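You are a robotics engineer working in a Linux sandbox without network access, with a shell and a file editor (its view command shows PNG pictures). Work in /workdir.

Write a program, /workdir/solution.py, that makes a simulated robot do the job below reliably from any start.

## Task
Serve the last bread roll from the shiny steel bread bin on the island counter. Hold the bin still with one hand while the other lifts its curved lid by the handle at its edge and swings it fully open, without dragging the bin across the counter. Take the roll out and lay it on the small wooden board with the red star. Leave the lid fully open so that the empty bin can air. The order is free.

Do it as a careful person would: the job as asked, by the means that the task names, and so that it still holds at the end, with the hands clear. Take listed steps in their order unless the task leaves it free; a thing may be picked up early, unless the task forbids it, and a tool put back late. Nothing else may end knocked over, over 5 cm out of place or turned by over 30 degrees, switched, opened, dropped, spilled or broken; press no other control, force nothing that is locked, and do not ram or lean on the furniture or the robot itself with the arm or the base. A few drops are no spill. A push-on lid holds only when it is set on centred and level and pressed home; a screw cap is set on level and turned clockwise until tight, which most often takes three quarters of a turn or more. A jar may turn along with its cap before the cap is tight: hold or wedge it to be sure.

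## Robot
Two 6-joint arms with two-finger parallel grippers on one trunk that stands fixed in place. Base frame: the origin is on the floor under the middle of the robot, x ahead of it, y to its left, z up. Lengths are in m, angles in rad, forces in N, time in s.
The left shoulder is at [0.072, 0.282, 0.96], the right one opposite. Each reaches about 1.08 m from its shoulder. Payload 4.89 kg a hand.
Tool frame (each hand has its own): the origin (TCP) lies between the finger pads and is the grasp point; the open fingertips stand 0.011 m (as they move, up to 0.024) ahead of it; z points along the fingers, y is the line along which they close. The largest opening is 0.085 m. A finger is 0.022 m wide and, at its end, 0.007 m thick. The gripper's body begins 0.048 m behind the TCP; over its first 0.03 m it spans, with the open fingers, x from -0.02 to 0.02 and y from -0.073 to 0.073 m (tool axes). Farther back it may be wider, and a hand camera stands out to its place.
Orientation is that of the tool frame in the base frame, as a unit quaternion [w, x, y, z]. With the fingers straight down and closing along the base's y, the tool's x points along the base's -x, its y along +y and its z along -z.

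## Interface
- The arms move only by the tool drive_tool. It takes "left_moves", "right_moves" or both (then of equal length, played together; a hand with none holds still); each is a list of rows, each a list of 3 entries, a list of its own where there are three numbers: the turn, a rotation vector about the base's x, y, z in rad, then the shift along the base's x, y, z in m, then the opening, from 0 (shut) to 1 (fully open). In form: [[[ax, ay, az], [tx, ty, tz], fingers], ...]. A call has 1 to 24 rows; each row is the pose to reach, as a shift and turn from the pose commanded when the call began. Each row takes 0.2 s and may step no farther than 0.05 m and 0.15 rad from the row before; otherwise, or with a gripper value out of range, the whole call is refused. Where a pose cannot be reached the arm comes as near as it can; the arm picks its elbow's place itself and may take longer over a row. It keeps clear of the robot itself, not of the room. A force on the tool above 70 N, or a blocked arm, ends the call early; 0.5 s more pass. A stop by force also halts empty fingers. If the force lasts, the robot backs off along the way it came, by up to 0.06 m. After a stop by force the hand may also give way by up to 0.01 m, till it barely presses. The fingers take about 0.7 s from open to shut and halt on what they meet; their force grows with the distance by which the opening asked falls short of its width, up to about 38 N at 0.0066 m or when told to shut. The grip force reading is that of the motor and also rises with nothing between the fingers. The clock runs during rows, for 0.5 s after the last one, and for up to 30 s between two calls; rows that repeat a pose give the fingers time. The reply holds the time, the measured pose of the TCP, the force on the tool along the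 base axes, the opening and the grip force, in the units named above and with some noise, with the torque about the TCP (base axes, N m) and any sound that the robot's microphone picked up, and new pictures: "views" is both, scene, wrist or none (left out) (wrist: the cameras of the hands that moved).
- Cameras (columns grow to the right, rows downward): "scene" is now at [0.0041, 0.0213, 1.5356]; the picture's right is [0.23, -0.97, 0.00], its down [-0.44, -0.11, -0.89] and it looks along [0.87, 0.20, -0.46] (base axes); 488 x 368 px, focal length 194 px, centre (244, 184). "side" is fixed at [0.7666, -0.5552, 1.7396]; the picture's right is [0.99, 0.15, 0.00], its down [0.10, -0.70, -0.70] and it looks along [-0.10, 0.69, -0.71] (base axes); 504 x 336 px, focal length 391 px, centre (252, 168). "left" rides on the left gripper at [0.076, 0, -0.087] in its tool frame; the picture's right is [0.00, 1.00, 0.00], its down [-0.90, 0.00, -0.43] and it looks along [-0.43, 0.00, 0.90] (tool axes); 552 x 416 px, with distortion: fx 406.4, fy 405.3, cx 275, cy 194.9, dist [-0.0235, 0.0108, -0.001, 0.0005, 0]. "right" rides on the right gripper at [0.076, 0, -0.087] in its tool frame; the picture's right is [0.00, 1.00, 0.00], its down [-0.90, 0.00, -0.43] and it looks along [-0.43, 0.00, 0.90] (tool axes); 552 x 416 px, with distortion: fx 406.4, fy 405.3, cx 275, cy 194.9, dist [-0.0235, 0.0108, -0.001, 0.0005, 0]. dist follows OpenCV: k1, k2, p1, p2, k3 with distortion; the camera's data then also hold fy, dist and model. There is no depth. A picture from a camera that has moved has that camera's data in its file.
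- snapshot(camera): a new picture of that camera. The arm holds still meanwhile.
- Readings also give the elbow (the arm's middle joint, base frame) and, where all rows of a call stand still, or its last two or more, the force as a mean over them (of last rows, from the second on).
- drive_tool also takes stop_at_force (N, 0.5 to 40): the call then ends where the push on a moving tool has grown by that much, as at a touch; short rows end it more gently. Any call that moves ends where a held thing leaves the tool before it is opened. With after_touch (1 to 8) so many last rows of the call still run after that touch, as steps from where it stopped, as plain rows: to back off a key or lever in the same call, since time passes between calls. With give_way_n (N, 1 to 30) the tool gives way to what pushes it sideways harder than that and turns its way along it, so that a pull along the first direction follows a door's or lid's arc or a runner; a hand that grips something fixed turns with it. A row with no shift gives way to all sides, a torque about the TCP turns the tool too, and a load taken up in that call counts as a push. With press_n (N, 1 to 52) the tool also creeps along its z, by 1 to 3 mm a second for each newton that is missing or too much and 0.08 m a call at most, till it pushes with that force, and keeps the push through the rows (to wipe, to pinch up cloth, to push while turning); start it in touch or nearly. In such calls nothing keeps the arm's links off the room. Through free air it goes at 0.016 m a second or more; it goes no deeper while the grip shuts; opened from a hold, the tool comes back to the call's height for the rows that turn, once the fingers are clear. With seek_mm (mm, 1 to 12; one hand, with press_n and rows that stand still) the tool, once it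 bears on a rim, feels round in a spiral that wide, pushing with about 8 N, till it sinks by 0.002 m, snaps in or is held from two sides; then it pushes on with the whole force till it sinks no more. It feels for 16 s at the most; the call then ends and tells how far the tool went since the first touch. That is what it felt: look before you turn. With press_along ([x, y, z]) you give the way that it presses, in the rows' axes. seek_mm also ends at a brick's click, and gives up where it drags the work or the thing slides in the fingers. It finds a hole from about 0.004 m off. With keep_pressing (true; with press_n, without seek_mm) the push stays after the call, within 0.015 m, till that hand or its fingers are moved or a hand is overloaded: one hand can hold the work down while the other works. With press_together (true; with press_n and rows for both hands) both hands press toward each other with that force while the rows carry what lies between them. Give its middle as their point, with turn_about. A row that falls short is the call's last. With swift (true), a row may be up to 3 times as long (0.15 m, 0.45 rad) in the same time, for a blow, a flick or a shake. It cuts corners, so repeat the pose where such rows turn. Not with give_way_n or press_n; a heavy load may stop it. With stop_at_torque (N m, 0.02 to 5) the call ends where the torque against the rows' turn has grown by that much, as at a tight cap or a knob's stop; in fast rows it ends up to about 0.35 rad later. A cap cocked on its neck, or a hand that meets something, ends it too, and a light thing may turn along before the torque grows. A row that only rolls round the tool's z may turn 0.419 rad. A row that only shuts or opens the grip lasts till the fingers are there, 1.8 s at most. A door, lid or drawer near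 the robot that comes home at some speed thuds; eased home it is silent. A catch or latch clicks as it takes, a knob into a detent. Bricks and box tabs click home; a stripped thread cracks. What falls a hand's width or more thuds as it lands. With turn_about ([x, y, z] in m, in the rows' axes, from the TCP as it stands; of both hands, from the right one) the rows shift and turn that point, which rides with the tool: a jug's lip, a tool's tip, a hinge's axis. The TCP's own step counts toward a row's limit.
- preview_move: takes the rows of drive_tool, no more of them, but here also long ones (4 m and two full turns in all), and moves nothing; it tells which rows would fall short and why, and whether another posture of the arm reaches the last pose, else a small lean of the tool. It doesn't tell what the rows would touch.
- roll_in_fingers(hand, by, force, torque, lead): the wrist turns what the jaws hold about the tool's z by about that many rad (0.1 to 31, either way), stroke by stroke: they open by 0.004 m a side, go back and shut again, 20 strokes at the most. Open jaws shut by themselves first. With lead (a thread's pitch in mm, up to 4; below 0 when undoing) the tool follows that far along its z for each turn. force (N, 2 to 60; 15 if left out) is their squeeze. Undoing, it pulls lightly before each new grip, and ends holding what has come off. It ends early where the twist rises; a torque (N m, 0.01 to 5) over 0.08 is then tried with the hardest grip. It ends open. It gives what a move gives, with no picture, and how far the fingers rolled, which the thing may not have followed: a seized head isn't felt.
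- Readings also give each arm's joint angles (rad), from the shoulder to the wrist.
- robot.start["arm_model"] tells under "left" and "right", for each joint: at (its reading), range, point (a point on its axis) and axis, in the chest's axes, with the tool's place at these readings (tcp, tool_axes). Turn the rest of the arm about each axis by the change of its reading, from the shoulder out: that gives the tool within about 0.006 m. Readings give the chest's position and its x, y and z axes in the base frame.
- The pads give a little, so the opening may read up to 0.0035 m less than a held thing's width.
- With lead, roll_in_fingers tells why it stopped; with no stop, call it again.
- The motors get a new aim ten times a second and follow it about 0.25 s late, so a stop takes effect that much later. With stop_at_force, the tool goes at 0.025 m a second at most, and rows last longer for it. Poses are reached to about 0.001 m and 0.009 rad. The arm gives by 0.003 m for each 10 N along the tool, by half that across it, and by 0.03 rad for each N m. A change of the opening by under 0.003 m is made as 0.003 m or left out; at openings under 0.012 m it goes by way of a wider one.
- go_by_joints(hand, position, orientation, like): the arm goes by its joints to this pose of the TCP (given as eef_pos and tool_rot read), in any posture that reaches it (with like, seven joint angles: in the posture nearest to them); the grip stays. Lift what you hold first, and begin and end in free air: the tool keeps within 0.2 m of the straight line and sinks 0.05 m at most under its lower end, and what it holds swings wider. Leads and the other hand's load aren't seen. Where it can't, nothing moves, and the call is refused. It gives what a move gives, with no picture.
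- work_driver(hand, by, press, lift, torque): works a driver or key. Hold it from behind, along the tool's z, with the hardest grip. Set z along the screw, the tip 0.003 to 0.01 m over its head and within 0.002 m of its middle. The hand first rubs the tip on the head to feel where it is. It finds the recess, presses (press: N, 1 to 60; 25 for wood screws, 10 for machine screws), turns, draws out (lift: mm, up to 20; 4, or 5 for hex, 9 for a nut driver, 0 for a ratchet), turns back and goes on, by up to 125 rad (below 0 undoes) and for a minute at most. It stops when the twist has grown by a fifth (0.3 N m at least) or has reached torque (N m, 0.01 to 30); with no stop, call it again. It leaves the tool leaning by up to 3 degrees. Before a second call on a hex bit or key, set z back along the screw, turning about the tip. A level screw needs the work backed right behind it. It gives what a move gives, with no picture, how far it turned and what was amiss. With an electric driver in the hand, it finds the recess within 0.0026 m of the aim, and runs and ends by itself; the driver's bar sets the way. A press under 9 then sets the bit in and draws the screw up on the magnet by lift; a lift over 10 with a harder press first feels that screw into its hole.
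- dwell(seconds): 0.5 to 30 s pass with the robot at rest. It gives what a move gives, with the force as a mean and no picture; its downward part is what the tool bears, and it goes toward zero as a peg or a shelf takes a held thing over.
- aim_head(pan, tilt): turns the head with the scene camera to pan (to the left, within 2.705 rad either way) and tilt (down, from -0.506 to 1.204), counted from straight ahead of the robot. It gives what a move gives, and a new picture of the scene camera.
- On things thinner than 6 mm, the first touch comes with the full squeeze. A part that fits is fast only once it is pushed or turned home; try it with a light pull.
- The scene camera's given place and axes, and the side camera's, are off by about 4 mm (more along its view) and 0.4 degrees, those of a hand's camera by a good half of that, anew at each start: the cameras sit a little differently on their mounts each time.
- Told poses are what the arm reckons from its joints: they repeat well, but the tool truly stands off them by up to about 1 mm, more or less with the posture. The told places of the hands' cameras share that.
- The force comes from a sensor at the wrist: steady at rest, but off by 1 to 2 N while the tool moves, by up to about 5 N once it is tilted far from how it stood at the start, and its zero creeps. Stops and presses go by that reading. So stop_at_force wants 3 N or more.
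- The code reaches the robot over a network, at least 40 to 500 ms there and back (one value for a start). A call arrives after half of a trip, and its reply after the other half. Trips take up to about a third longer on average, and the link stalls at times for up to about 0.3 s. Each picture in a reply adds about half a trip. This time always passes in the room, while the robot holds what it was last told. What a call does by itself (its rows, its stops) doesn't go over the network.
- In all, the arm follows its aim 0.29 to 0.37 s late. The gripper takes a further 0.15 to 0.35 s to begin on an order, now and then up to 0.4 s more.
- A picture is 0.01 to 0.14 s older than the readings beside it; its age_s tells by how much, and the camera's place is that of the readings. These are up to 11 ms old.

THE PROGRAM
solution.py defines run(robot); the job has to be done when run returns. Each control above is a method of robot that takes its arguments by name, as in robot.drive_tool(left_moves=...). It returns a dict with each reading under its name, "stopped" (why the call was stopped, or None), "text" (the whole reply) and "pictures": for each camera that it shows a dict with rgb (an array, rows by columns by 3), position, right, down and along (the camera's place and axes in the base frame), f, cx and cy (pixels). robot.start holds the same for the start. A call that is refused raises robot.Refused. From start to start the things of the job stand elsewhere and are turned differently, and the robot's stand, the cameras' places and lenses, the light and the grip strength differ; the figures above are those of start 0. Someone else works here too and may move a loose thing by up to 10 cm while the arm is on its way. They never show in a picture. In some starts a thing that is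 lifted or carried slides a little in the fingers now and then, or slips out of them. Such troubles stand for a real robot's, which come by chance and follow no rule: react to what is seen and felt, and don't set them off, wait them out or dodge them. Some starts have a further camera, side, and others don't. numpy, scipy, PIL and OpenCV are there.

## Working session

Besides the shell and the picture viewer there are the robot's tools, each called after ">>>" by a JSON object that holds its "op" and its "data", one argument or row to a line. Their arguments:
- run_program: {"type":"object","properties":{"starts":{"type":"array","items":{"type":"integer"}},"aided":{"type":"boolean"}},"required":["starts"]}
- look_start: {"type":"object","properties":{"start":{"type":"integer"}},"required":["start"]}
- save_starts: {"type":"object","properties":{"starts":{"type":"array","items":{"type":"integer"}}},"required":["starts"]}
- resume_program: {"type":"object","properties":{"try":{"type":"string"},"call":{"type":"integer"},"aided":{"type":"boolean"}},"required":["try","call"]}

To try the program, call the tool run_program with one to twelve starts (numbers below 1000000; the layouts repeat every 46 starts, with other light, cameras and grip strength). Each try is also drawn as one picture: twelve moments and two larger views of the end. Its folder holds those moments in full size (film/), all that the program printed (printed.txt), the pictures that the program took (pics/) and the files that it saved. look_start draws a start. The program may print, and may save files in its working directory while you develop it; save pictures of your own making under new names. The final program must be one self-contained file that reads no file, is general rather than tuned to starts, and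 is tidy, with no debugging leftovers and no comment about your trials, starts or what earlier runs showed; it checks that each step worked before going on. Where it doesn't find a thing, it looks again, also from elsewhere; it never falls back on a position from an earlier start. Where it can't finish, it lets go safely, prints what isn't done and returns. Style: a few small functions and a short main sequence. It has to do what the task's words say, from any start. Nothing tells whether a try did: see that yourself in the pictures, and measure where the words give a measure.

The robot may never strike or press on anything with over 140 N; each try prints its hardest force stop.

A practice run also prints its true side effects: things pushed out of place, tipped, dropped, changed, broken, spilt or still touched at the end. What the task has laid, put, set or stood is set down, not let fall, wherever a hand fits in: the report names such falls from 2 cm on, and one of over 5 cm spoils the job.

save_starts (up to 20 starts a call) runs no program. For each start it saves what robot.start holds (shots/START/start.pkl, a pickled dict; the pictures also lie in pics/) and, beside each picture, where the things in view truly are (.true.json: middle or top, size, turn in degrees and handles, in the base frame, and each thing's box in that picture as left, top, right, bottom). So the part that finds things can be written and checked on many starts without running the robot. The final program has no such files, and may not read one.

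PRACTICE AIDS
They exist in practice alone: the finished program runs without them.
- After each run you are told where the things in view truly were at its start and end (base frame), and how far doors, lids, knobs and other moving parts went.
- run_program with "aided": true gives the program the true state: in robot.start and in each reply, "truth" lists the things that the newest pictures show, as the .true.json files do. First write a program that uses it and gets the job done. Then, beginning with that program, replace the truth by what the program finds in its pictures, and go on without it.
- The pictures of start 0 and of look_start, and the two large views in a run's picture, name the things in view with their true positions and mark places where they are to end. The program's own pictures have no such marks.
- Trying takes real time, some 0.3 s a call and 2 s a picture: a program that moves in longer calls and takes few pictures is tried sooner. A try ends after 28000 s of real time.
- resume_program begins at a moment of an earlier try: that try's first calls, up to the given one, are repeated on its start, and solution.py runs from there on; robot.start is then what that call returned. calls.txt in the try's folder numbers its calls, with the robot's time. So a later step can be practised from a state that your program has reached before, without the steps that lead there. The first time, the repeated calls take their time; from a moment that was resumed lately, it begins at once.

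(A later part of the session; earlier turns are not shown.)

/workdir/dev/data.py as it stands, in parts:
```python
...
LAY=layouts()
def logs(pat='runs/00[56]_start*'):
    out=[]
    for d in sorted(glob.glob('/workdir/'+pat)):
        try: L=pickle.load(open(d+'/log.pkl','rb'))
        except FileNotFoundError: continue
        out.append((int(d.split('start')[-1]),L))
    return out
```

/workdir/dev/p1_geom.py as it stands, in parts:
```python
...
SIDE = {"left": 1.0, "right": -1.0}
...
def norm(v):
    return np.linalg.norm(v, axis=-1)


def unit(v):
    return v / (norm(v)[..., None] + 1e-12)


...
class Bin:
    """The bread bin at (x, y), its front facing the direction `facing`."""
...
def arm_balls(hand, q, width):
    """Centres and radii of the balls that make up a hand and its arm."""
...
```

```bash
cd /workdir/dev && cat p2_plan.py p3_motion.py
```

```text
from p1_geom import *  #dev


# ---------------------------------------------------------------- planning

PADS = 12
HOPELESS = 100


def strain(margin, wanted):
    """A cost that grows as a margin shrinks below what is wanted, and is prohibitive below 0."""
    return np.maximum(1 - margin / wanted, 0) ** 2 + HOPELESS * (margin < 0)


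def pose_cost(hand, p, R, width, distance, wanted=0.012):
    """The cost of tool poses for reach and clearance, the finger pads' own clearance, and the joint angles."""
    q = joints_for(hand, p, R)
    centres, radii = arm_balls(hand, q, width)
    gaps = distance(centres) - radii
    cost = strain(joint_room(q), 0.35) + strain(gaps[..., PADS:].min(-1) - 0.003, wanted)
    return cost, gaps[..., :PADS].min(-1), q


def hold_pose(bin_, end, angle, turn, rise, lean, camera):
    """The shut fingertips' edge laid across an end wall's rim, rising inward so that it clears the lid."""
    normal, tangent = mix(bin_.front, UP, angle), mix(UP, -bin_.front, angle)
    edge = mix(mix(-end[..., None] * bin_.axis, tangent, turn), normal, rise)
    square = frame(edge, -normal)
    R = frame(mix(square[..., 0], square[..., 1], lean), edge * camera[..., None])
    across = 0.007 * np.sign(-dot(R[..., 1], square[..., 0]))[..., None] * R[..., 1]
    return bin_.at(angle, WALL_R, end * (BIN_HALF - 0.002)) - fingertip(0) * R[..., 2] + across, R


def swing_pose(bin_, skew, first, last, camera, opened):
    """The hand on the handle's bar with the lid `opened`; its slope to the lid goes from first to last."""
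    slope = BAR_SHUT + opened + first + (last - first) * opened / LID_TRAVEL
    z = -mix(mix(bin_.front, UP, slope), bin_.axis, skew)
    return bin_.at(BAR_SHUT + opened, BAR_R) - (fingertip(0.01) - 0.011) * z, frame(z, camera[..., None] * bin_.axis)


Opening = namedtuple("Opening", "cost holder opener hold swing")


def plan_opening(bin_):
    """Choose which hand holds the bin and how, and how the other one swings the lid."""
    holds = grid([1, -1], rad([75, 90]), rad([-22, 0, 22]), rad([18, 28]), rad(np.arange(-72, 73, 12)), [1, -1])
    swings = grid(rad(np.arange(-50, 51, 10)), rad([0, 15, 30, 45]), rad([-60, -50, -40, -30, -15, 0]), [1, -1])
    hold_p, hold_R = hold_pose(bin_, *holds)
    swing_p, swing_R = swing_pose(bin_, *(v[:, None] for v in swings), np.linspace(0, LID_TRAVEL, 5))
    distance = lambda points: bin_.distance(points, "moving")
    plans = []
    for holder, opener in OTHER.items():
        cost, _, hold_q = pose_cost(holder, hold_p, hold_R, 0, distance)
        hold_cost = (cost + strain(joint_room(joints_for(holder, hold_p + 0.06 * UP, hold_R)), 0.1)
                     + 0.6 * np.cos(holds[1]) + 0.4 * holds[2] ** 2 + holds[3] ** 2 + 0.15 * (holds[5] > 0))
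        cost, pads, swing_q = pose_cost(opener, swing_p, swing_R, 0.022, distance)
        swing_cost = ((cost + strain(pads + 0.001, 0.005)).max(-1) + HOPELESS * (np.ptp(swing_q[..., 5], axis=1) > 3)
                      + 0.8 * swings[0] ** 2 + 0.5 * swings[1] ** 2 + 0.3 * swings[2] ** 2)
        best_swings = np.argsort(swing_cost)[:60]
        swinging = arm_balls(opener, swing_q[best_swings], 0.01)
        for h in np.argsort(hold_cost)[:60]:
            gap = arm_gap(arm_balls(holder, hold_q[h], 0), swinging).min(-1)
            total = hold_cost[h] + swing_cost[best_swings] + 2 * strain(gap - 0.015, 0.06)
            s = best_swings[total.argmin()]
            plans.append(Opening(total.min(), holder, opener, [v[h] for v in holds], [v[s] for v in swings]))
    return min(plans, key=lambda plan: plan.cost)


def camera_pose(eye, target, x):
    """The tool pose that puts the hand's camera at eye, looking at target, the tool's x toward x."""
    R = frame(target - eye, x) @ Rotation.from_rotvec([0, CAMERA_TILT, 0]).as_matrix()
    return eye - R @ CAMERA_AT, R


Flat = namedtuple("Flat", "centre yaw")
Carry = namedtuple("Carry", "cost hand path R drop")


def roll_distance(points, roll):
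    d = (points - roll.centre) @ frame(UP, heading(roll.yaw)) / ROLL_HALF
    return norm(d) * (norm(d) - 1) / (norm(d / ROLL_HALF) + 1e-9)


def grasps(hand, roll, distance):
    """The most promising tool poses for taking the roll across its width, and their costs."""
    askew, bank, tilt, camera, back = grid(rad(np.arange(-60, 61, 5)), rad([-12, -6, 0, 6, 12]),
                                           rad(np.arange(-70, 71, 7)), [1, -1], [0.003, 0.008])
    y = mix(heading(roll.yaw + np.pi / 2 - askew), UP, bank)
    down = frame(y, -UP)
    z = mix(down[..., 0], down[..., 1], tilt)
    p, R = roll.centre - back[:, None] * z, frame(z, camera[:, None] * np.cross(y, z))
    play = JAW / 2 - norm(y @ frame(UP, heading(roll.yaw)) * ROLL_HALF)
    cost, pads, _ = pose_cost(hand, p, R, JAW, distance)
    pads = np.minimum(pads, pose_cost(hand, p, R, ROLL_GRIP, distance)[1])
    cost += strain(pads - 0.001, 0.006) + strain(play - 0.002, 0.008) + 0.4 * askew ** 2 + bank ** 2 + 20 * back
    best = np.argsort(cost)[:300]
    return p[best], R[best], cost[best]


def ways_out(hand, p, R, roll, bin_, distance):
    """For each grasp, the best three legs to leave with the roll (and, backwards, to come), and their cost."""
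    swerve, climb, home = grid(rad([-45, -20, 0, 20, 45]), rad([0, 25, 50]), [0, 0.8])
    first = mix(-R[:, None, :, 2], R[:, None, :, 0], swerve)
    if bin_.holds(roll.centre):
        homeward = home[:, None] * unit(shoulder(hand) - roll.centre)
        later = unit(mix(bin_.front, UP, climb) + homeward / 2), unit(mix(bin_.front, UP, rad(55)) + homeward)
    else:
        later = first, first
    legs = np.stack(np.broadcast_arrays(0.04 * first, 0.05 * later[0], 0.06 * later[1]), -2)
    shifts = np.cumsum(np.repeat(legs / 2, 2, -2), -2)
    ps, Rs = p[:, None, None] + shifts, R[:, None, None]
    cost, pads, _ = pose_cost(hand, ps, np.broadcast_to(Rs, ps.shape + (3,)), JAW, distance)
    fingers = hand_balls(JAW)[:32]
    graze = roll_distance(ps[..., None, :] + fingers[:, :3] @ np.swapaxes(Rs, -1, -2), roll) - fingers[:, 3]
    cost = ((cost + strain(pads - 0.001, 0.006)).max(-1) + strain(graze[:, :, 1:].min((-1, -2)) - 0.001, 0.006)
            + strain(distance(roll.centre + shifts[:, :, 2:]).min(-1) - 0.03, 0.014)
            + strain(first[..., 2] - 0.1, 0.4) + 0.05 * swerve ** 2)
    best = np.arange(len(p)), cost.argmin(-1)
    return ps[best][:, 1::2], cost[best]


def plan_drop(hand, offset, R, spots, distance):
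    """For grasps (offset of the TCP from the roll, R): the best tool pose to lay the roll on one of the spots."""
    turn, k = grid(rad(np.arange(0, 360, 10)), np.arange(len(spots.centre)))
    about = Rotation.from_rotvec(turn[:, None] * UP).as_matrix()
    ps, Rs = spots.centre[k] + (about @ offset[:, None, :, None])[..., 0], about @ R[:, None]
    cost = spots.cost[k] + strain(joint_room(joints_for(hand, above(ps, Rs), Rs)), 0.1)
    near = cost < HOPELESS
    fit, pads, _ = pose_cost(hand, ps[near], Rs[near], JAW, distance, 0.025)
    cost[near] += fit + strain(pads, 0.008)
    best = np.arange(len(offset)), cost.argmin(-1)
    return ps[best], Rs[best], cost[best]


def above(p, R):
    """Where the hand waits before it lays the roll down, and withdraws to."""
    return p + 0.03 * UP - 0.03 * R[..., 2]


Spots = namedtuple("Spots", "centre cost")


def board_spots(board):
    shift = np.array([0, -0.02, 0.02, -0.038, 0.038])
    return Spots(board.centre + shift[:, None] * heading(board.yaw) + ROLL_HALF[2] * UP, 250 * shift ** 2)


def plan_carry(roll, spots, bin_, distance, hands=SIDE):
    """The best hand, grasp and way out to bring the roll to one of the spots."""
    plans = []
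    for hand in hands:
        p, R, cost = grasps(hand, roll, distance)
        way, way_cost = ways_out(hand, p, R, roll, bin_, distance)
        drop_p, drop_R, drop_cost = plan_drop(hand, p - roll.centre, R, spots, distance)
        k = (cost + way_cost + drop_cost).argmin()
        print('   carry', hand, np.round([cost[k], way_cost[k], drop_cost[k]], 2), 'z', R[k, :, 2].round(2), 'x', R[k, :, 0].round(2))  #dbg
        plans.append(Carry((cost + way_cost + drop_cost)[k], hand, np.vstack([p[k], way[k]]), R[k], (drop_p[k], drop_R[k])))
    return min(plans, key=lambda plan: plan.cost)
from p2_plan import *  #dev


# ---------------------------------------------------------------- moving

class Unfinished(Exception):
    """The job cannot go on."""


class Arms:
    """The robot, its latest readings, and what each hand was last told."""

    def __init__(self, robot):
        self.robot, self.now = robot, robot.start
        self.width = {hand: min(self.now[hand + "_gripper_width"], JAW) for hand in SIDE}
        self.aim = {hand: self.pose(hand) for hand in SIDE}

    def pose(self, hand):
        return (np.array(self.now[hand + "_eef_pos"]),
                Rotation.from_quat(np.roll(self.now[hand + "_tool_rot"], -1)).as_matrix())

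    def joints(self, hand):
        return np.delete(self.now[hand + "_joint angles"], 2)

    def force(self, hand):
        return np.array(self.now[hand + "_contact_force"])

    def balls(self, hand):
        return arm_balls(hand, self.joints(hand), self.width[hand])

    def follow(self, hand, p, R, **options):
        """Drive through these poses, one a row. False if something stopped the hand."""
        for k in range(0, len(p), 24):
            p0, R0 = self.aim[hand]
            turns = Rotation.from_matrix(R[k:k + 24] @ R0.T).as_rotvec()
            rows = [[t.tolist(), s.tolist(), self.width[hand] / JAW] for t, s in zip(turns, p[k:k + 24] - p0)]
            self.now = self.robot.drive_tool(**{hand + "_moves": rows}, **options)
            if self.now["stopped"]:
                print('   STOP', hand, self.now["stopped"][:150])  #dbg
                self.aim[hand] = self.pose(hand)
                return False
            self.aim[hand] = p[k:k + 24][-1], R[k:k + 24][-1]
        return True

    def line(self, hand, p, R=None, step=0.02, **options):
        """Drive straight to a pose."""
        p0, R0 = self.aim[hand]
        turn = np.zeros(3) if R is None else Rotation.from_matrix(R @ R0.T).as_rotvec()
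        rows = int(max(norm(p - p0) / step, norm(turn) / 0.1)) + 1
        share = np.arange(1, rows + 1)[:, None] / rows
        return self.follow(hand, p0 + share * (p - p0), Rotation.from_rotvec(share * turn).as_matrix() @ R0, **options)

    def grip(self, hand, width):
        self.width[hand] = float(np.clip(width, 0, JAW))
        self.line(hand, self.aim[hand][0])

    def route(self, hand, goal, distance):
        """Joint angles along a way to goal that keeps clear of the things and the other arm."""
        start, other = self.joints(hand), self.balls(OTHER[hand])
        share = np.linspace(0, 1, 25)[:, None]
        straight = start + share * (goal - start)

        def gaps(q):
            balls = arm_balls(hand, q, self.width[hand])
            return np.minimum((distance(balls[0]) - balls[1]).min(-1), arm_gap(balls, other) - 0.015)

        first, last = gaps(straight[[0, -1]])
        wanted = np.minimum(0.04, np.minimum(first + 0.1 * share[:, 0], last + 0.1 * (1 - share[:, 0])))
        rng, bend, best = np.random.default_rng(0), np.zeros((2, 6)), np.inf
        shapes = np.hstack([np.sin(np.pi * share), 0.5 * np.sin(2 * np.pi * share)])
        for spread in (0, 0.3, 0.3, 0.2, 0.15, 0.1, 0.05):
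            bends = bend + spread * rng.normal(size=(60 if spread else 1, 2, 6))
            q = straight + shapes @ bends
            lack = np.maximum(wanted - gaps(q), 0).max(-1)
            lack += 0.1 * np.maximum(min(joint_room(start), 0) - joint_room(q), 0).max(-1)
            cost = lack + 0.004 * norm(bends).sum(-1)
            if cost.min() < best:
                best, bend, worst = cost.min(), bends[cost.argmin()], lack[cost.argmin()]
            if worst < 0.003:
                break
        way = straight + shapes @ bend
        print('   route', hand, 'lack %.3f gaps %.3f %.3f min %.3f bend %.2f' % (worst, first, last, gaps(way).min(), norm(bend).sum()))  #dbg
        return way if gaps(way).min() > min(first, last, 0.015) - 0.004 else None

    def travel(self, hand, p, R, distance, step=0.035):
        """Go to a pose through free air. False if there is no way or the hand did not get there."""
        way = self.route(hand, joints_for(hand, p, R), distance)
        if way is None:
            return False
        ps, Rs = links(hand, way)[:2]
        turns = Rotation.from_matrix(Rs[1:] @ np.swapaxes(Rs[:-1], 1, 2)).magnitude()
        rows = np.r_[0, np.cumsum(np.maximum(norm(np.diff(ps, axis=0)) / step, turns / 0.095) + 1e-6)]
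        marks = np.linspace(0, rows[-1], int(rows[-1]) + 2)[1:]
        self.aim[hand] = links(hand, way[0])[:2]
        self.follow(hand, *links(hand, np.stack([np.interp(marks, rows, q) for q in way.T], -1))[:2])
        self.aim[hand] = self.pose(hand)
        print('   travel', hand, np.round(self.aim[hand][0] - p, 4), 'rows', len(marks))  #dbg
        return norm(self.aim[hand][0] - p) < 0.012
```

```bash
cd /workdir/dev && cat collect.py collect2.py vis.py truth.py data.py showlog.py m7.py mont.py
```

```text
import pickle
def thing(r, name):
    t = r['truth']
    return next((x for x in t if x['name'] == name), None)
def run(robot):
    A = Arms(robot); log = []
    def snap(cam, tag):
        r = robot.snapshot(camera=cam)
        log.append(dict(tag=tag, cam=cam, pic=r['pictures'][cam], truth=r['truth'], now={k: v for k, v in A.now.items() if k not in ('pictures', 'truth')}, width=dict(A.width)))
        pickle.dump(log, open('log.pkl', 'wb')); return r
    t = thing(robot.start, 'bread bin lid'); ax = t['axis']; b = thing(robot.start, 'bread bin')
    B = Bin(b['centre'][0], b['centre'][1], rad(b['yaw'] - 90))
    shut = lambda P: B.distance(P, 'shut')
    for hand, eye, tgt in (('left', [0.56, 0.30, 1.45], [0.92, 0.2, 1.0]), ('right', [0.56, -0.2, 1.45], [0.92, 0.0, 1.0])):
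        A.travel(hand, *camera_pose(np.array(eye), np.array(tgt), [-1, 0, 0]), shut)
    snap('left', 'survey'); snap('right', 'survey')
    plan = plan_opening(B); print(plan)
    H, O = plan.holder, plan.opener
    hp, hR = hold_pose(B, *plan.hold); sp, sR = swing_pose(B, *plan.swing, np.array(0.))
    A.width[H] = 0; A.width[O] = 0.026
    for h in (O, H):
        p, R = (hp + 0.06 * UP, hR) if h == H else (sp - 0.09 * sR[:, 2], sR)
        if not A.travel(h, p, R, shut): print('FAILED travel', h); return
    snap(H, 'hold'); r = snap(O, 'grasp')
    b2 = thing(r, 'bread bin')
    if b2 and norm(np.array(b2['centre']) - b['centre']) > 0.003: print('MOVED', b, b2); return
    A.line(H, hp + 0.006 * UP, hR)
    free = A.line(H, hp - 0.012 * UP, step=0.001, stop_at_force=4)
    print('TOUCH', free, np.round(A.pose(H)[0] - hp, 4))
    A.follow(H, np.array([A.aim[H][0]] * 8), np.array([A.aim[H][1]] * 8), press_n=25, press_along=[0, 0, -1], keep_pressing=True)
    print('PRESS', A.force(H), np.round(A.pose(H)[0] - hp, 4))
    A.line(O, sp - 0.025 * sR[:, 2], sR); f0 = A.force(O)
    A.line(O, sp, step=0.003, stop_at_force=5); A.grip(O, 0)
    print('GRIP', A.now[O + '_gripper_width'], A.force(O) - f0)
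    for a0, a1 in ((0, 10), (10, 35), (35, 60), (60, 78)):
        A.follow(O, *swing_pose(B, *plan.swing, rad(np.linspace(a0, a1, int((a1 - a0) / 2.5) + 1)[1:])))
        T = BAR_SHUT + rad(a1); F = A.force(O) - f0
        print('SWING', a1, 'tan %.1f rad %.1f ax %.1f' % (F @ mix(UP, -B.front, T), F @ mix(B.front, UP, T), F @ B.axis), A.now[O + '_gripper_width'], A.force(H))
    free = A.follow(O, *swing_pose(B, *plan.swing, rad(np.arange(78.4, 87.5, 0.4))), stop_at_force=4)
    p, R = A.pose(O); d = p + (fingertip(0.01) - 0.011) * R[:, 2] - B.hinge
    print('END', free, np.degrees(np.arctan2(d[2], d @ B.front) - BAR_SHUT), A.force(O) - f0)
    A.grip(O, 0.022); A.line(O, A.aim[O][0] - 0.05 * R[:, 2])
    A.line(H, A.aim[H][0] + 0.05 * UP)
    opened = lambda P: B.distance(P, 'open')
    A.aim = {h: A.pose(h) for h in SIDE}
    def park(h):
        A.width[h] = JAW
        return A.travel(h, *camera_pose(np.array([0.45, 0.33 * SIDE[h], 1.42]), np.array([0.9, 0.1, 1.0]), [-1, 0, 0]), opened)
    park('right'); park('left')
    for h in SIDE:
        az, el, d, roll = grid(rad(np.arange(-60, 61, 10)), rad([40, 50, 60]), [0.3, 0.36], rad(np.arange(-180, 180, 30)))
        tgt = B.hinge + 0.03 * B.front
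        dirs = mix(mix(B.front, B.axis, az), UP, el)
        base = frame(-dirs, -UP)
        p, R = camera_pose(tgt + d[:, None] * dirs, tgt, mix(base[..., 0], base[..., 1], roll))
        c, pads, q = pose_cost(h, p, R, JAW, opened, 0.04)
        c = c + strain(pads, 0.04) + az ** 2 + 2 * (el - rad(50)) ** 2 + 0.1 * np.sin(roll) ** 2 + 0.01 * norm(q - A.joints(h)) + strain(arm_gap(arm_balls(h, q, JAW), A.balls(OTHER[h])) - 0.02, 0.05)
        k = c.argmin(); print('VIEW', h, c[k], np.degrees([az[k], el[k], roll[k]]), d[k])
        if c[k] < 1.5 and A.travel(h, p[k], R[k], opened):
            r = snap(h, 'roll'); print('ROLL', thing(r, 'bread roll')); park(h)
    snap('right', 'end'); snap('left', 'end')
import pickle
def thing(r, name):
    return next((x for x in r['truth'] if x['name'] == name), None)
def run(robot):
    A = Arms(robot); log = []
    def snap(cam, tag):
        r = robot.snapshot(camera=cam)
        log.append(dict(tag=tag, cam=cam, pic=r['pictures'][cam], truth=r['truth'], now={k: v for k, v in A.now.items() if k not in ('pictures', 'truth')}, width=dict(A.width)))
        pickle.dump(log, open('log.pkl', 'wb')); return r
    def find(name):
        for cam in ('left', 'right', 'scene', 'side'):
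            t = thing(robot.snapshot(camera=cam), name)
            if t: return t
    b = find('bread bin'); B = Bin(b['centre'][0], b['centre'][1], rad(b['yaw'] - 90))
    o = find('breakfast board'); board = Flat(np.array([*o['centre'][:2], BOARD_Z]), rad(o['yaw'] + 90))
    roll = Flat(B.hinge + 0.022 * B.front - 0.071 * B.axis + 0.001 * UP, B.pose[2] + np.pi / 2)
    D = lambda P: B.distance(P, 'open')
    P = plan_carry(roll, board_spots(board), B, D); h = P.hand
    if P.cost > 50: return
    A.travel(h, P.path[3], P.R, D); snap(h, 'pregrasp')
    A.line(h, P.path[2], P.R); A.line(h, P.path[1]); snap(h, 'near')
    print('IN', A.line(h, P.path[0], step=0.004, stop_at_force=5), A.force(h)); snap(h, 'at')
    for w in np.arange(0.078, 0.05, -0.0031):
        A.grip(h, w); r = robot.dwell(seconds=0.5)
        print('W %.4f' % w, r[h + '_gripper_width'], r[h + '_finger_force'], r[h + '_contact_force'])
        if r[h + '_finger_force'] > 4: break
    snap(h, 'gripped')
    for k in (1, 2, 3):
        print('OUT', A.line(h, P.path[k]), A.now[h + '_gripper_width'], A.now[h + '_finger_force'], A.force(h))
    r = snap(h, 'carry'); print(thing(r, 'bread roll'))
    print('TRAVEL', A.travel(h, above(*P.drop), P.drop[1], D, step=0.025), A.now[h + '_gripper_width'], A.now[h + '_finger_force'])
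    r = snap(h, 'above'); print(thing(r, 'bread roll'), thing(r, 'breakfast board'))
    A.line(h, P.drop[0] + 0.012 * UP, P.drop[1])
    print('DOWN', A.line(h, P.drop[0] - 0.012 * UP, step=0.001, stop_at_force=3), A.pose(h)[0] - P.drop[0], A.force(h))
    A.grip(h, JAW); snap(h, 'laid'); A.line(h, above(*P.drop)); snap(h, 'laid2')
    for hh in SIDE:
        A.travel(hh, *camera_pose(np.array([0.55, 0.27 * SIDE[hh], 1.42]), np.array([0.9, 0.0, 1.0]), [-1, 0, 0]), D)
    snap('left', 'end'); r = snap('right', 'end'); print(thing(r, 'bread roll'))
import numpy as np, cv2, pickle
def project(pic, P):
    d = np.asarray(P, float) - pic['position']
    z = d @ pic['along']; x = d @ pic['right'] / z; y = d @ pic['down'] / z
    if 'dist' in pic:
        k1,k2,p1,p2,k3 = pic['dist']; r2 = x*x+y*y; k = 1+r2*(k1+r2*(k2+r2*k3))
        x, y = x*k+2*p1*x*y+p2*(r2+2*x*x), y*k+p1*(r2+2*y*y)+2*p2*x*y
    return np.stack([pic['cx']+pic['f']*x, pic['cy']+pic.get('fy',pic['f'])*y], -1)
def ray(pic, uv):
    K = np.array([[pic['f'],0,pic['cx']],[0,pic.get('fy',pic['f']),pic['cy']],[0,0,1]])
    xy = cv2.undistortPoints(np.asarray(uv,float).reshape(-1,1,2),K,np.asarray(pic.get('dist',np.zeros(5)),float)).reshape(-1,2)
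    return xy[:,:1]*pic['right']+xy[:,1:]*pic['down']+pic['along']
def draw(im, pic, P, col, sc):
    uv = (project(pic,P)+0.5)*sc-0.5
    cv2.polylines(im,[np.round(uv*16).astype(np.int32)],False,col,1,cv2.LINE_AA,4)
import pickle, json, glob, os, numpy as np
def layouts():
    out={}
    for i in sorted(int(d) for d in os.listdir('/workdir/shots')):
        th={}
        for f in glob.glob(f'/workdir/shots/{i}/pics/*.true.json'):
            for t in json.load(open(f))['things']: th[t['name']]=t
        b=th['bread bin']; l=th['bread bin lid']; o=th['breakfast board']
        ax=l['axis']
        facing=np.arctan2(ax[1],ax[0])+np.pi/2
        h=np.array(l['handles'][0])-l['pivot']; f2=np.arctan2(h[1],h[0])%(2*np.pi)
        out[i]=dict(bin=(b['centre'][0],b['centre'][1],np.radians(b['yaw']-90)%(2*np.pi)),f2=f2,board=(o['centre'][0],o['centre'][1],np.radians(o['yaw']+90)),things=th)
    return out
import pickle, glob, numpy as np
from truth import layouts
LAY=layouts()
def logs(pat='runs/00[56]_start*'):
    out=[]
    for d in sorted(glob.glob('/workdir/'+pat)):
        try: L=pickle.load(open(d+'/log.pkl','rb'))
        except FileNotFoundError: continue
        out.append((int(d.split('start')[-1]),L))
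    return out
import sys,pickle,cv2,numpy as np
L=pickle.load(open(sys.argv[1]+'/log.pkl','rb')); cols=int(sys.argv[2]); sc=float(sys.argv[3])
if len(sys.argv)>4: L=[L[int(k)] for k in sys.argv[4].split(',')]
ims=[]
for e in L:
    im=cv2.resize(e['pic']['rgb'][...,::-1],(int(552*sc),int(416*sc)),interpolation=cv2.INTER_AREA); cv2.putText(im,e['tag']+' '+e['cam'],(3,15),0,0.5,(0,255,0),1); ims.append(im)
while len(ims)%cols: ims.append(0*ims[0])
cv2.imwrite('/workdir/dev/v.png',np.vstack([np.hstack(ims[k:k+cols]) for k in range(0,len(ims),cols)]))
from p2_plan import *
from truth import layouts
import time, p2_plan

for i, L in layouts().items():
    B = Bin(*L['bin']); b=L['board']; t=time.time()
    roll=Flat(B.hinge + 0.022 * B.front - 0.071 * B.axis + 0.001 * UP, L['bin'][2] + np.pi / 2)
    P=plan_carry(roll, board_spots(Flat(np.array([b[0],b[1],BOARD_Z]),b[2])), B, lambda P: B.distance(P,'open'))
    print(i, round(np.degrees(L['bin'][2])), P.hand, '%.2f'%P.cost, end=' | ')
print(time.time()-t)
import pickle, cv2, numpy as np, sys
def mont(ids, cam, out, cols=4, sc=1):
    ims=[]
    for i in ids:
        s=pickle.load(open(f'shots/{i}/start.pkl','rb'))
        im=s['pictures'][cam]['rgb'][...,::-1].copy()
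        im=cv2.resize(im,None,fx=sc,fy=sc,interpolation=cv2.INTER_CUBIC)
        cv2.putText(im,str(i),(5,20),0,0.7,(0,255,0),2); ims.append(im)
    while len(ims)%cols: ims.append(0*ims[0])
    cv2.imwrite(out,np.vstack([np.hstack(ims[k:k+cols]) for k in range(0,len(ims),cols)]))
if __name__=='__main__':
    mont(range(0,16),'side','dev/side_a.png'); mont(range(16,32),'side','dev/side_b.png')
    mont(range(0,16),'scene','dev/scene_a.png')
```

```bash
cd /workdir/dev && ls ../runs && cat > sv.py <<'E'
from data import *
import cv2,sys
tag=sys.argv[1]; sc=float(sys.argv[2]); cols=int(sys.argv[3])
ims=[]
for s,L in logs():
    for e in L:
        if e['tag'] in tag.split(','):
            im=cv2.resize(e['pic']['rgb'][...,::-1],(int(552*sc),int(416*sc)),interpolation=cv2.INTER_AREA); cv2.putText(im,f"{s} {e['tag']} {e['cam']}",(3,15),0,0.5,(0,255,0),1); ims.append(im)
a,b=(int(v) for v in sys.argv[4].split(':'))
ims=ims[a:b]
while len(ims)%cols: ims.append(0*ims[0])
cv2.imwrite('v.png',np.vstack([np.hstack(ims[k:k+cols]) for k in range(0,len(ims),cols)]))
E
python3 sv.py survey 0.8 4 0:16
```

```text
003_start0
004_start0
005_start1
005_start27
005_start5
006_start10
006_start12
006_start15
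006_start17
006_start21
006_start24
006_start28
006_start4
006_start46
006_start59
006_start6
006_start77
007_start46
008_start46
```

View /workdir/dev/v.png

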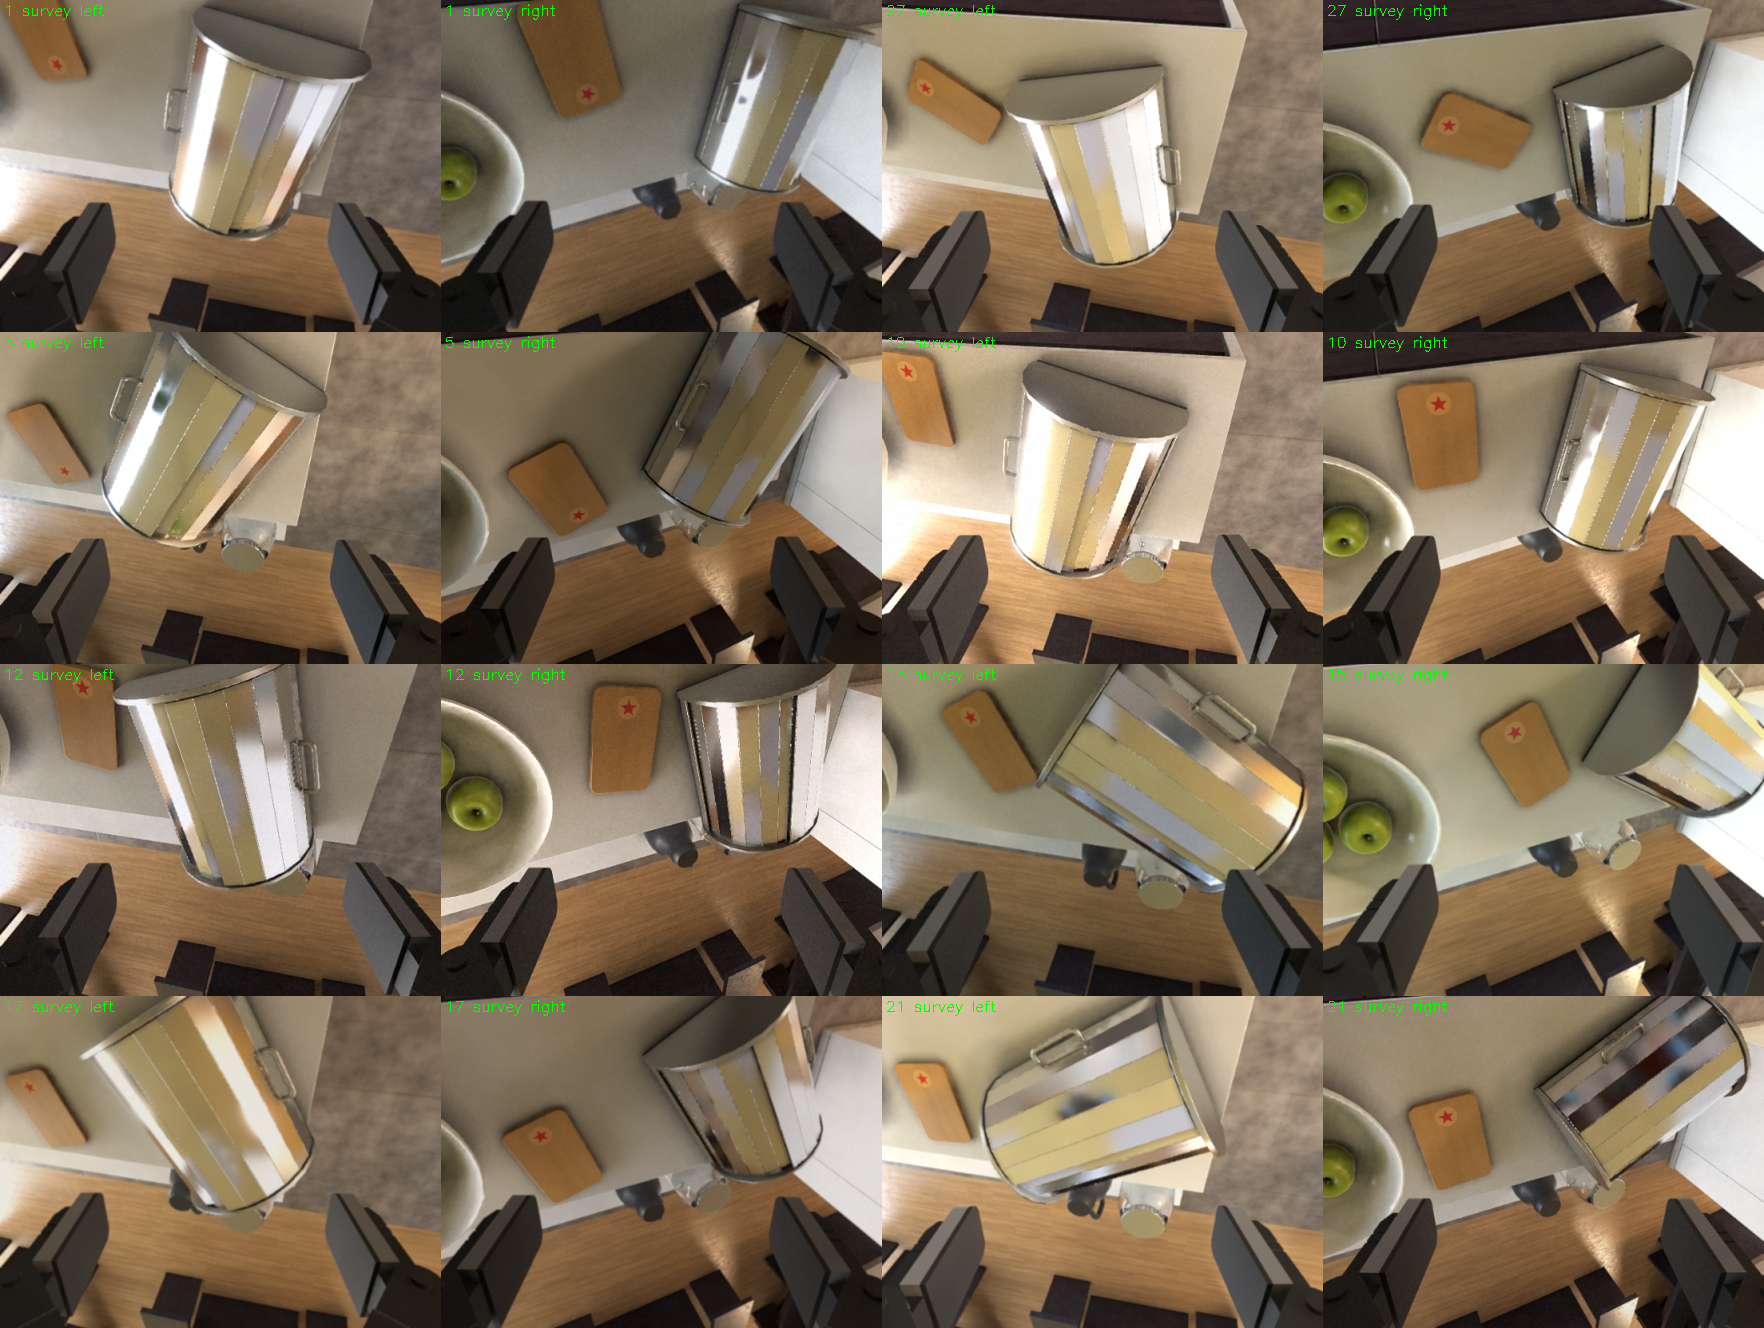

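```bash
cd /workdir/dev && python3 sv.py hold,grasp 0.8 4 0:16
```

```text
(no output)
```

View /workdir/dev/v.png

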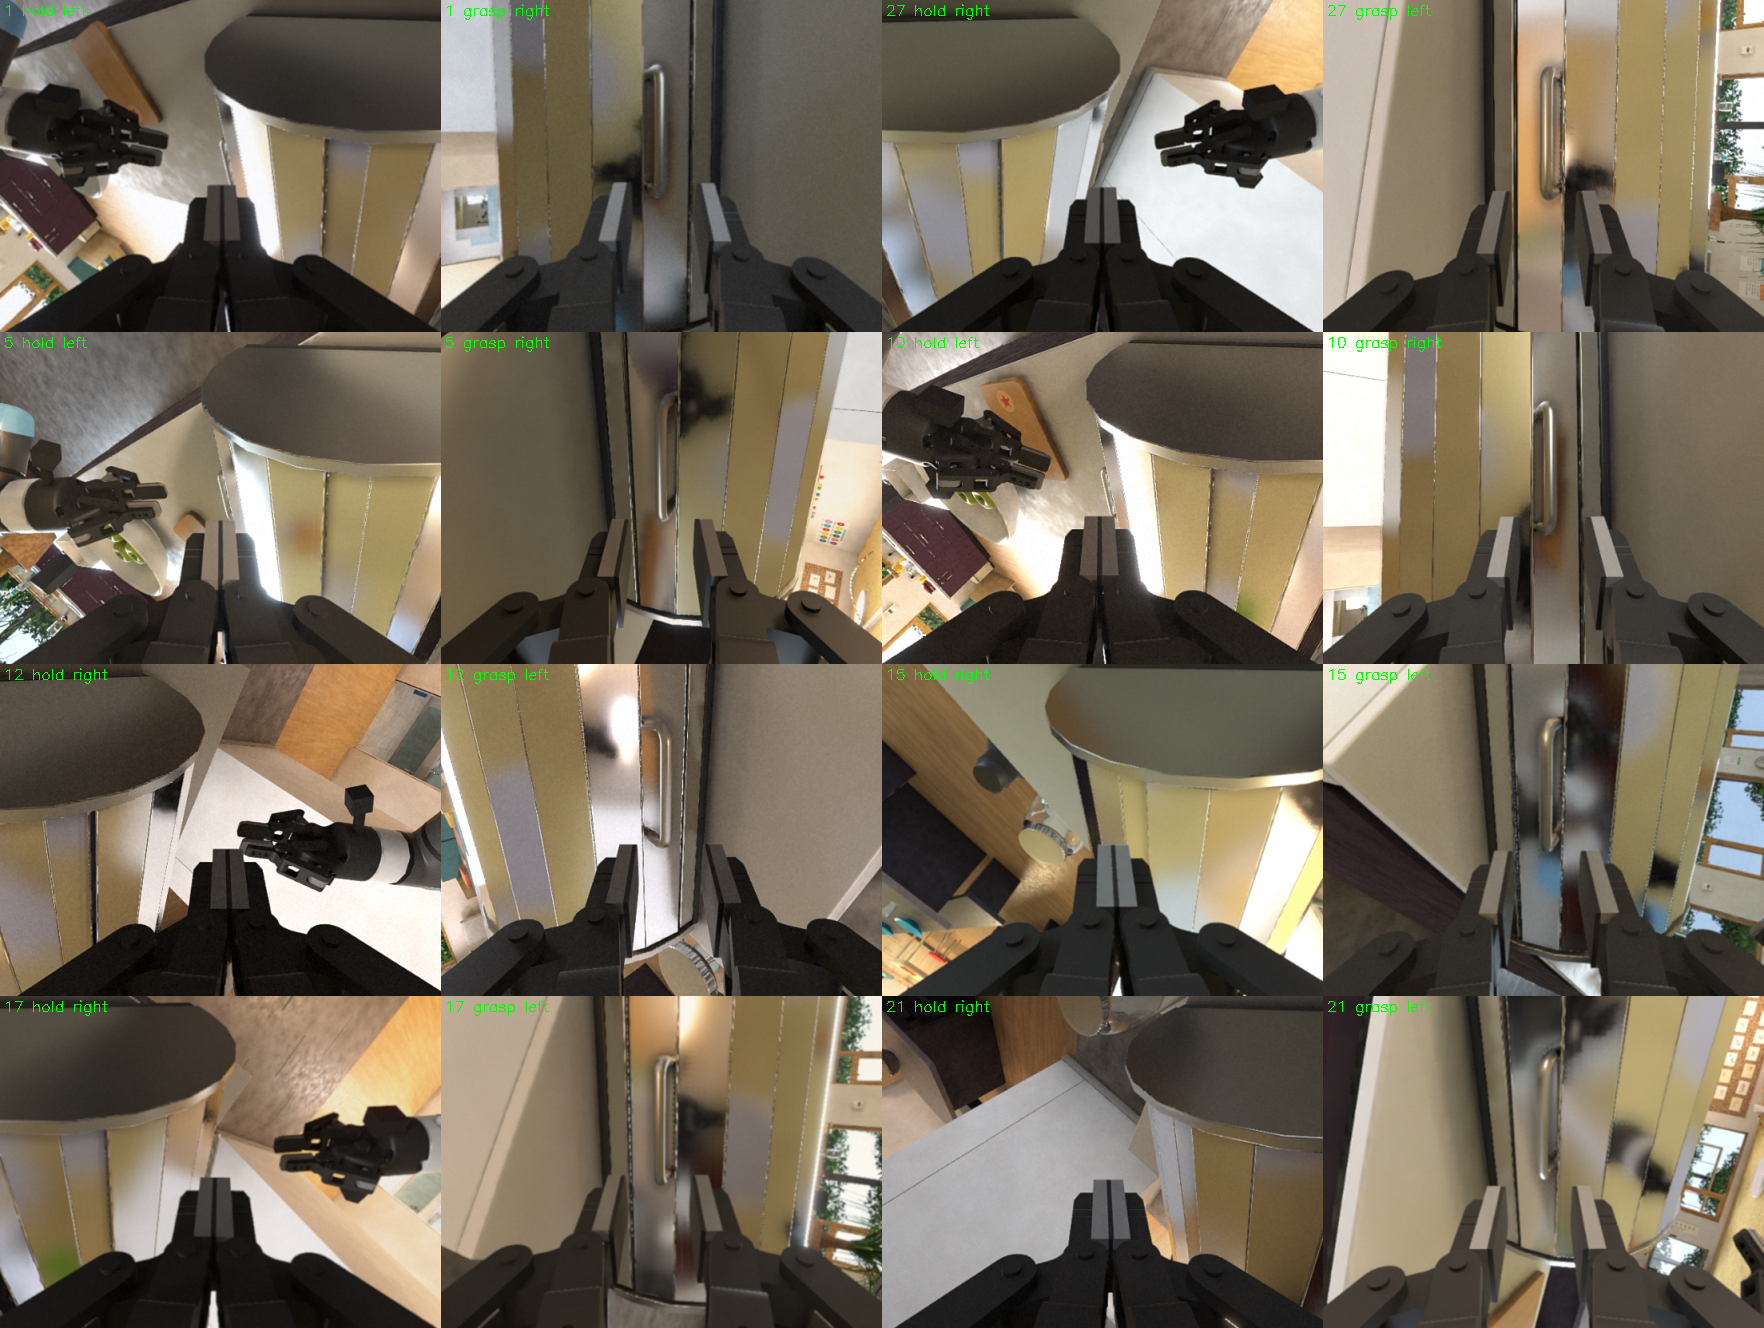

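```bash
cd /workdir/dev && cat > p4_view.py <<'E'
from p3_motion import *  #dev


# ---------------------------------------------------------------- seeing

class View:
    """A picture without lens distortion, its camera, and where the robot's own parts hide things."""

    def __init__(self, picture, robot_balls):
        self.eye = np.array(picture["position"], np.float32)
        self.axes = np.array([picture["right"], picture["down"], picture["along"]], np.float32)
        self.K = np.array([[picture["f"], 0, picture["cx"]], [0, picture.get("fy", picture["f"]), picture["cy"]], [0, 0, 1]], np.float32)
        self.rgb = cv2.undistort(picture["rgb"], self.K, np.array(picture.get("dist", np.zeros(5)), float)).astype(np.float32)
        self.free = np.pad(np.ones(np.subtract(self.rgb.shape[:2], 12), np.uint8), 6)
        shell = np.random.default_rng(0).normal(size=(80, 3))
        for centres, radii in robot_balls:
            for centre, radius in zip(centres, radii):
                if (centre - self.eye) @ self.axes[2] > radius + 0.01:
                    outline = cv2.convexHull(self.pixels(centre + (radius + 0.005) * unit(shell)).astype(np.int32))
                    cv2.fillConvexPoly(self.free, outline, 0)

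    def pixels(self, points):
        p = (points - self.eye) @ (self.K @ self.axes).T
        return p[..., :2] / np.maximum(p[..., 2:], 1e-3)

    def sample(self, image, points):
        """The image's values where these points appear; 0 outside it."""
        uv = self.pixels(points).astype(np.float32).reshape(-1, points.shape[-2], 2)
        return cv2.remap(image, uv, None, cv2.INTER_LINEAR).reshape(points.shape[:-1] + image.shape[2:])

    def edges(self, spread):
        """Each pixel's edge as a vector at twice the gradient's angle, weak and strong edges alike."""
        blur = lambda image, sigma: cv2.GaussianBlur(image, (0, 0), sigma)
        down, right = np.gradient(blur(np.log(self.rgb + 20), 0.9), axis=(0, 1))
        field = np.stack([(right ** 2 - down ** 2).sum(-1), (2 * right * down).sum(-1)], -1)
        field /= (blur(norm(field), 3) + 3e-4)[..., None]
        return blur(field * self.free[..., None], spread)
E
cat > ov.py <<'E'
from p4_view import *
from data import *
def mkview(e):
    now=e['now']; balls=[arm_balls(h,np.delete(now[h+'_joint angles'],2),e['width'][h]) for h in SIDE]
    return View(e['pic'],balls)
def poly(im,V,P,col,sc):
    uv=(V.pixels(P)+0.5)*sc-0.5
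    cv2.polylines(im,[np.round(np.clip(uv,-1e4,1e4)*16).astype(np.int32)],False,col,1,cv2.LINE_AA,4)
E
cat > v1.py <<'E'
from ov import *
import sys
D=dict(logs()); ims=[]
for s,tag,k in ((12,'hold',0),(10,'grasp',0),(27,'survey',0),(21,'survey',0)):
    e=[x for x in D[s] if x['tag']==tag][k]; V=mkview(e); B=Bin(*LAY[s%46]['bin']); sc=1.8
    im=V.rgb[...,::-1]*(0.6+0.4*V.free[...,None]); im=255*(im/255)**0.7
    im[...,2]+=30*(1-V.free)
    im=cv2.resize(np.clip(im,0,255).astype(np.uint8),None,fx=sc,fy=sc,interpolation=cv2.INTER_CUBIC)
    ims.append(im)
cv2.imwrite('v.png',np.vstack([np.hstack(ims[:2]),np.hstack(ims[2:])]))
E
python3 v1.py
```

```text
(no output)
```

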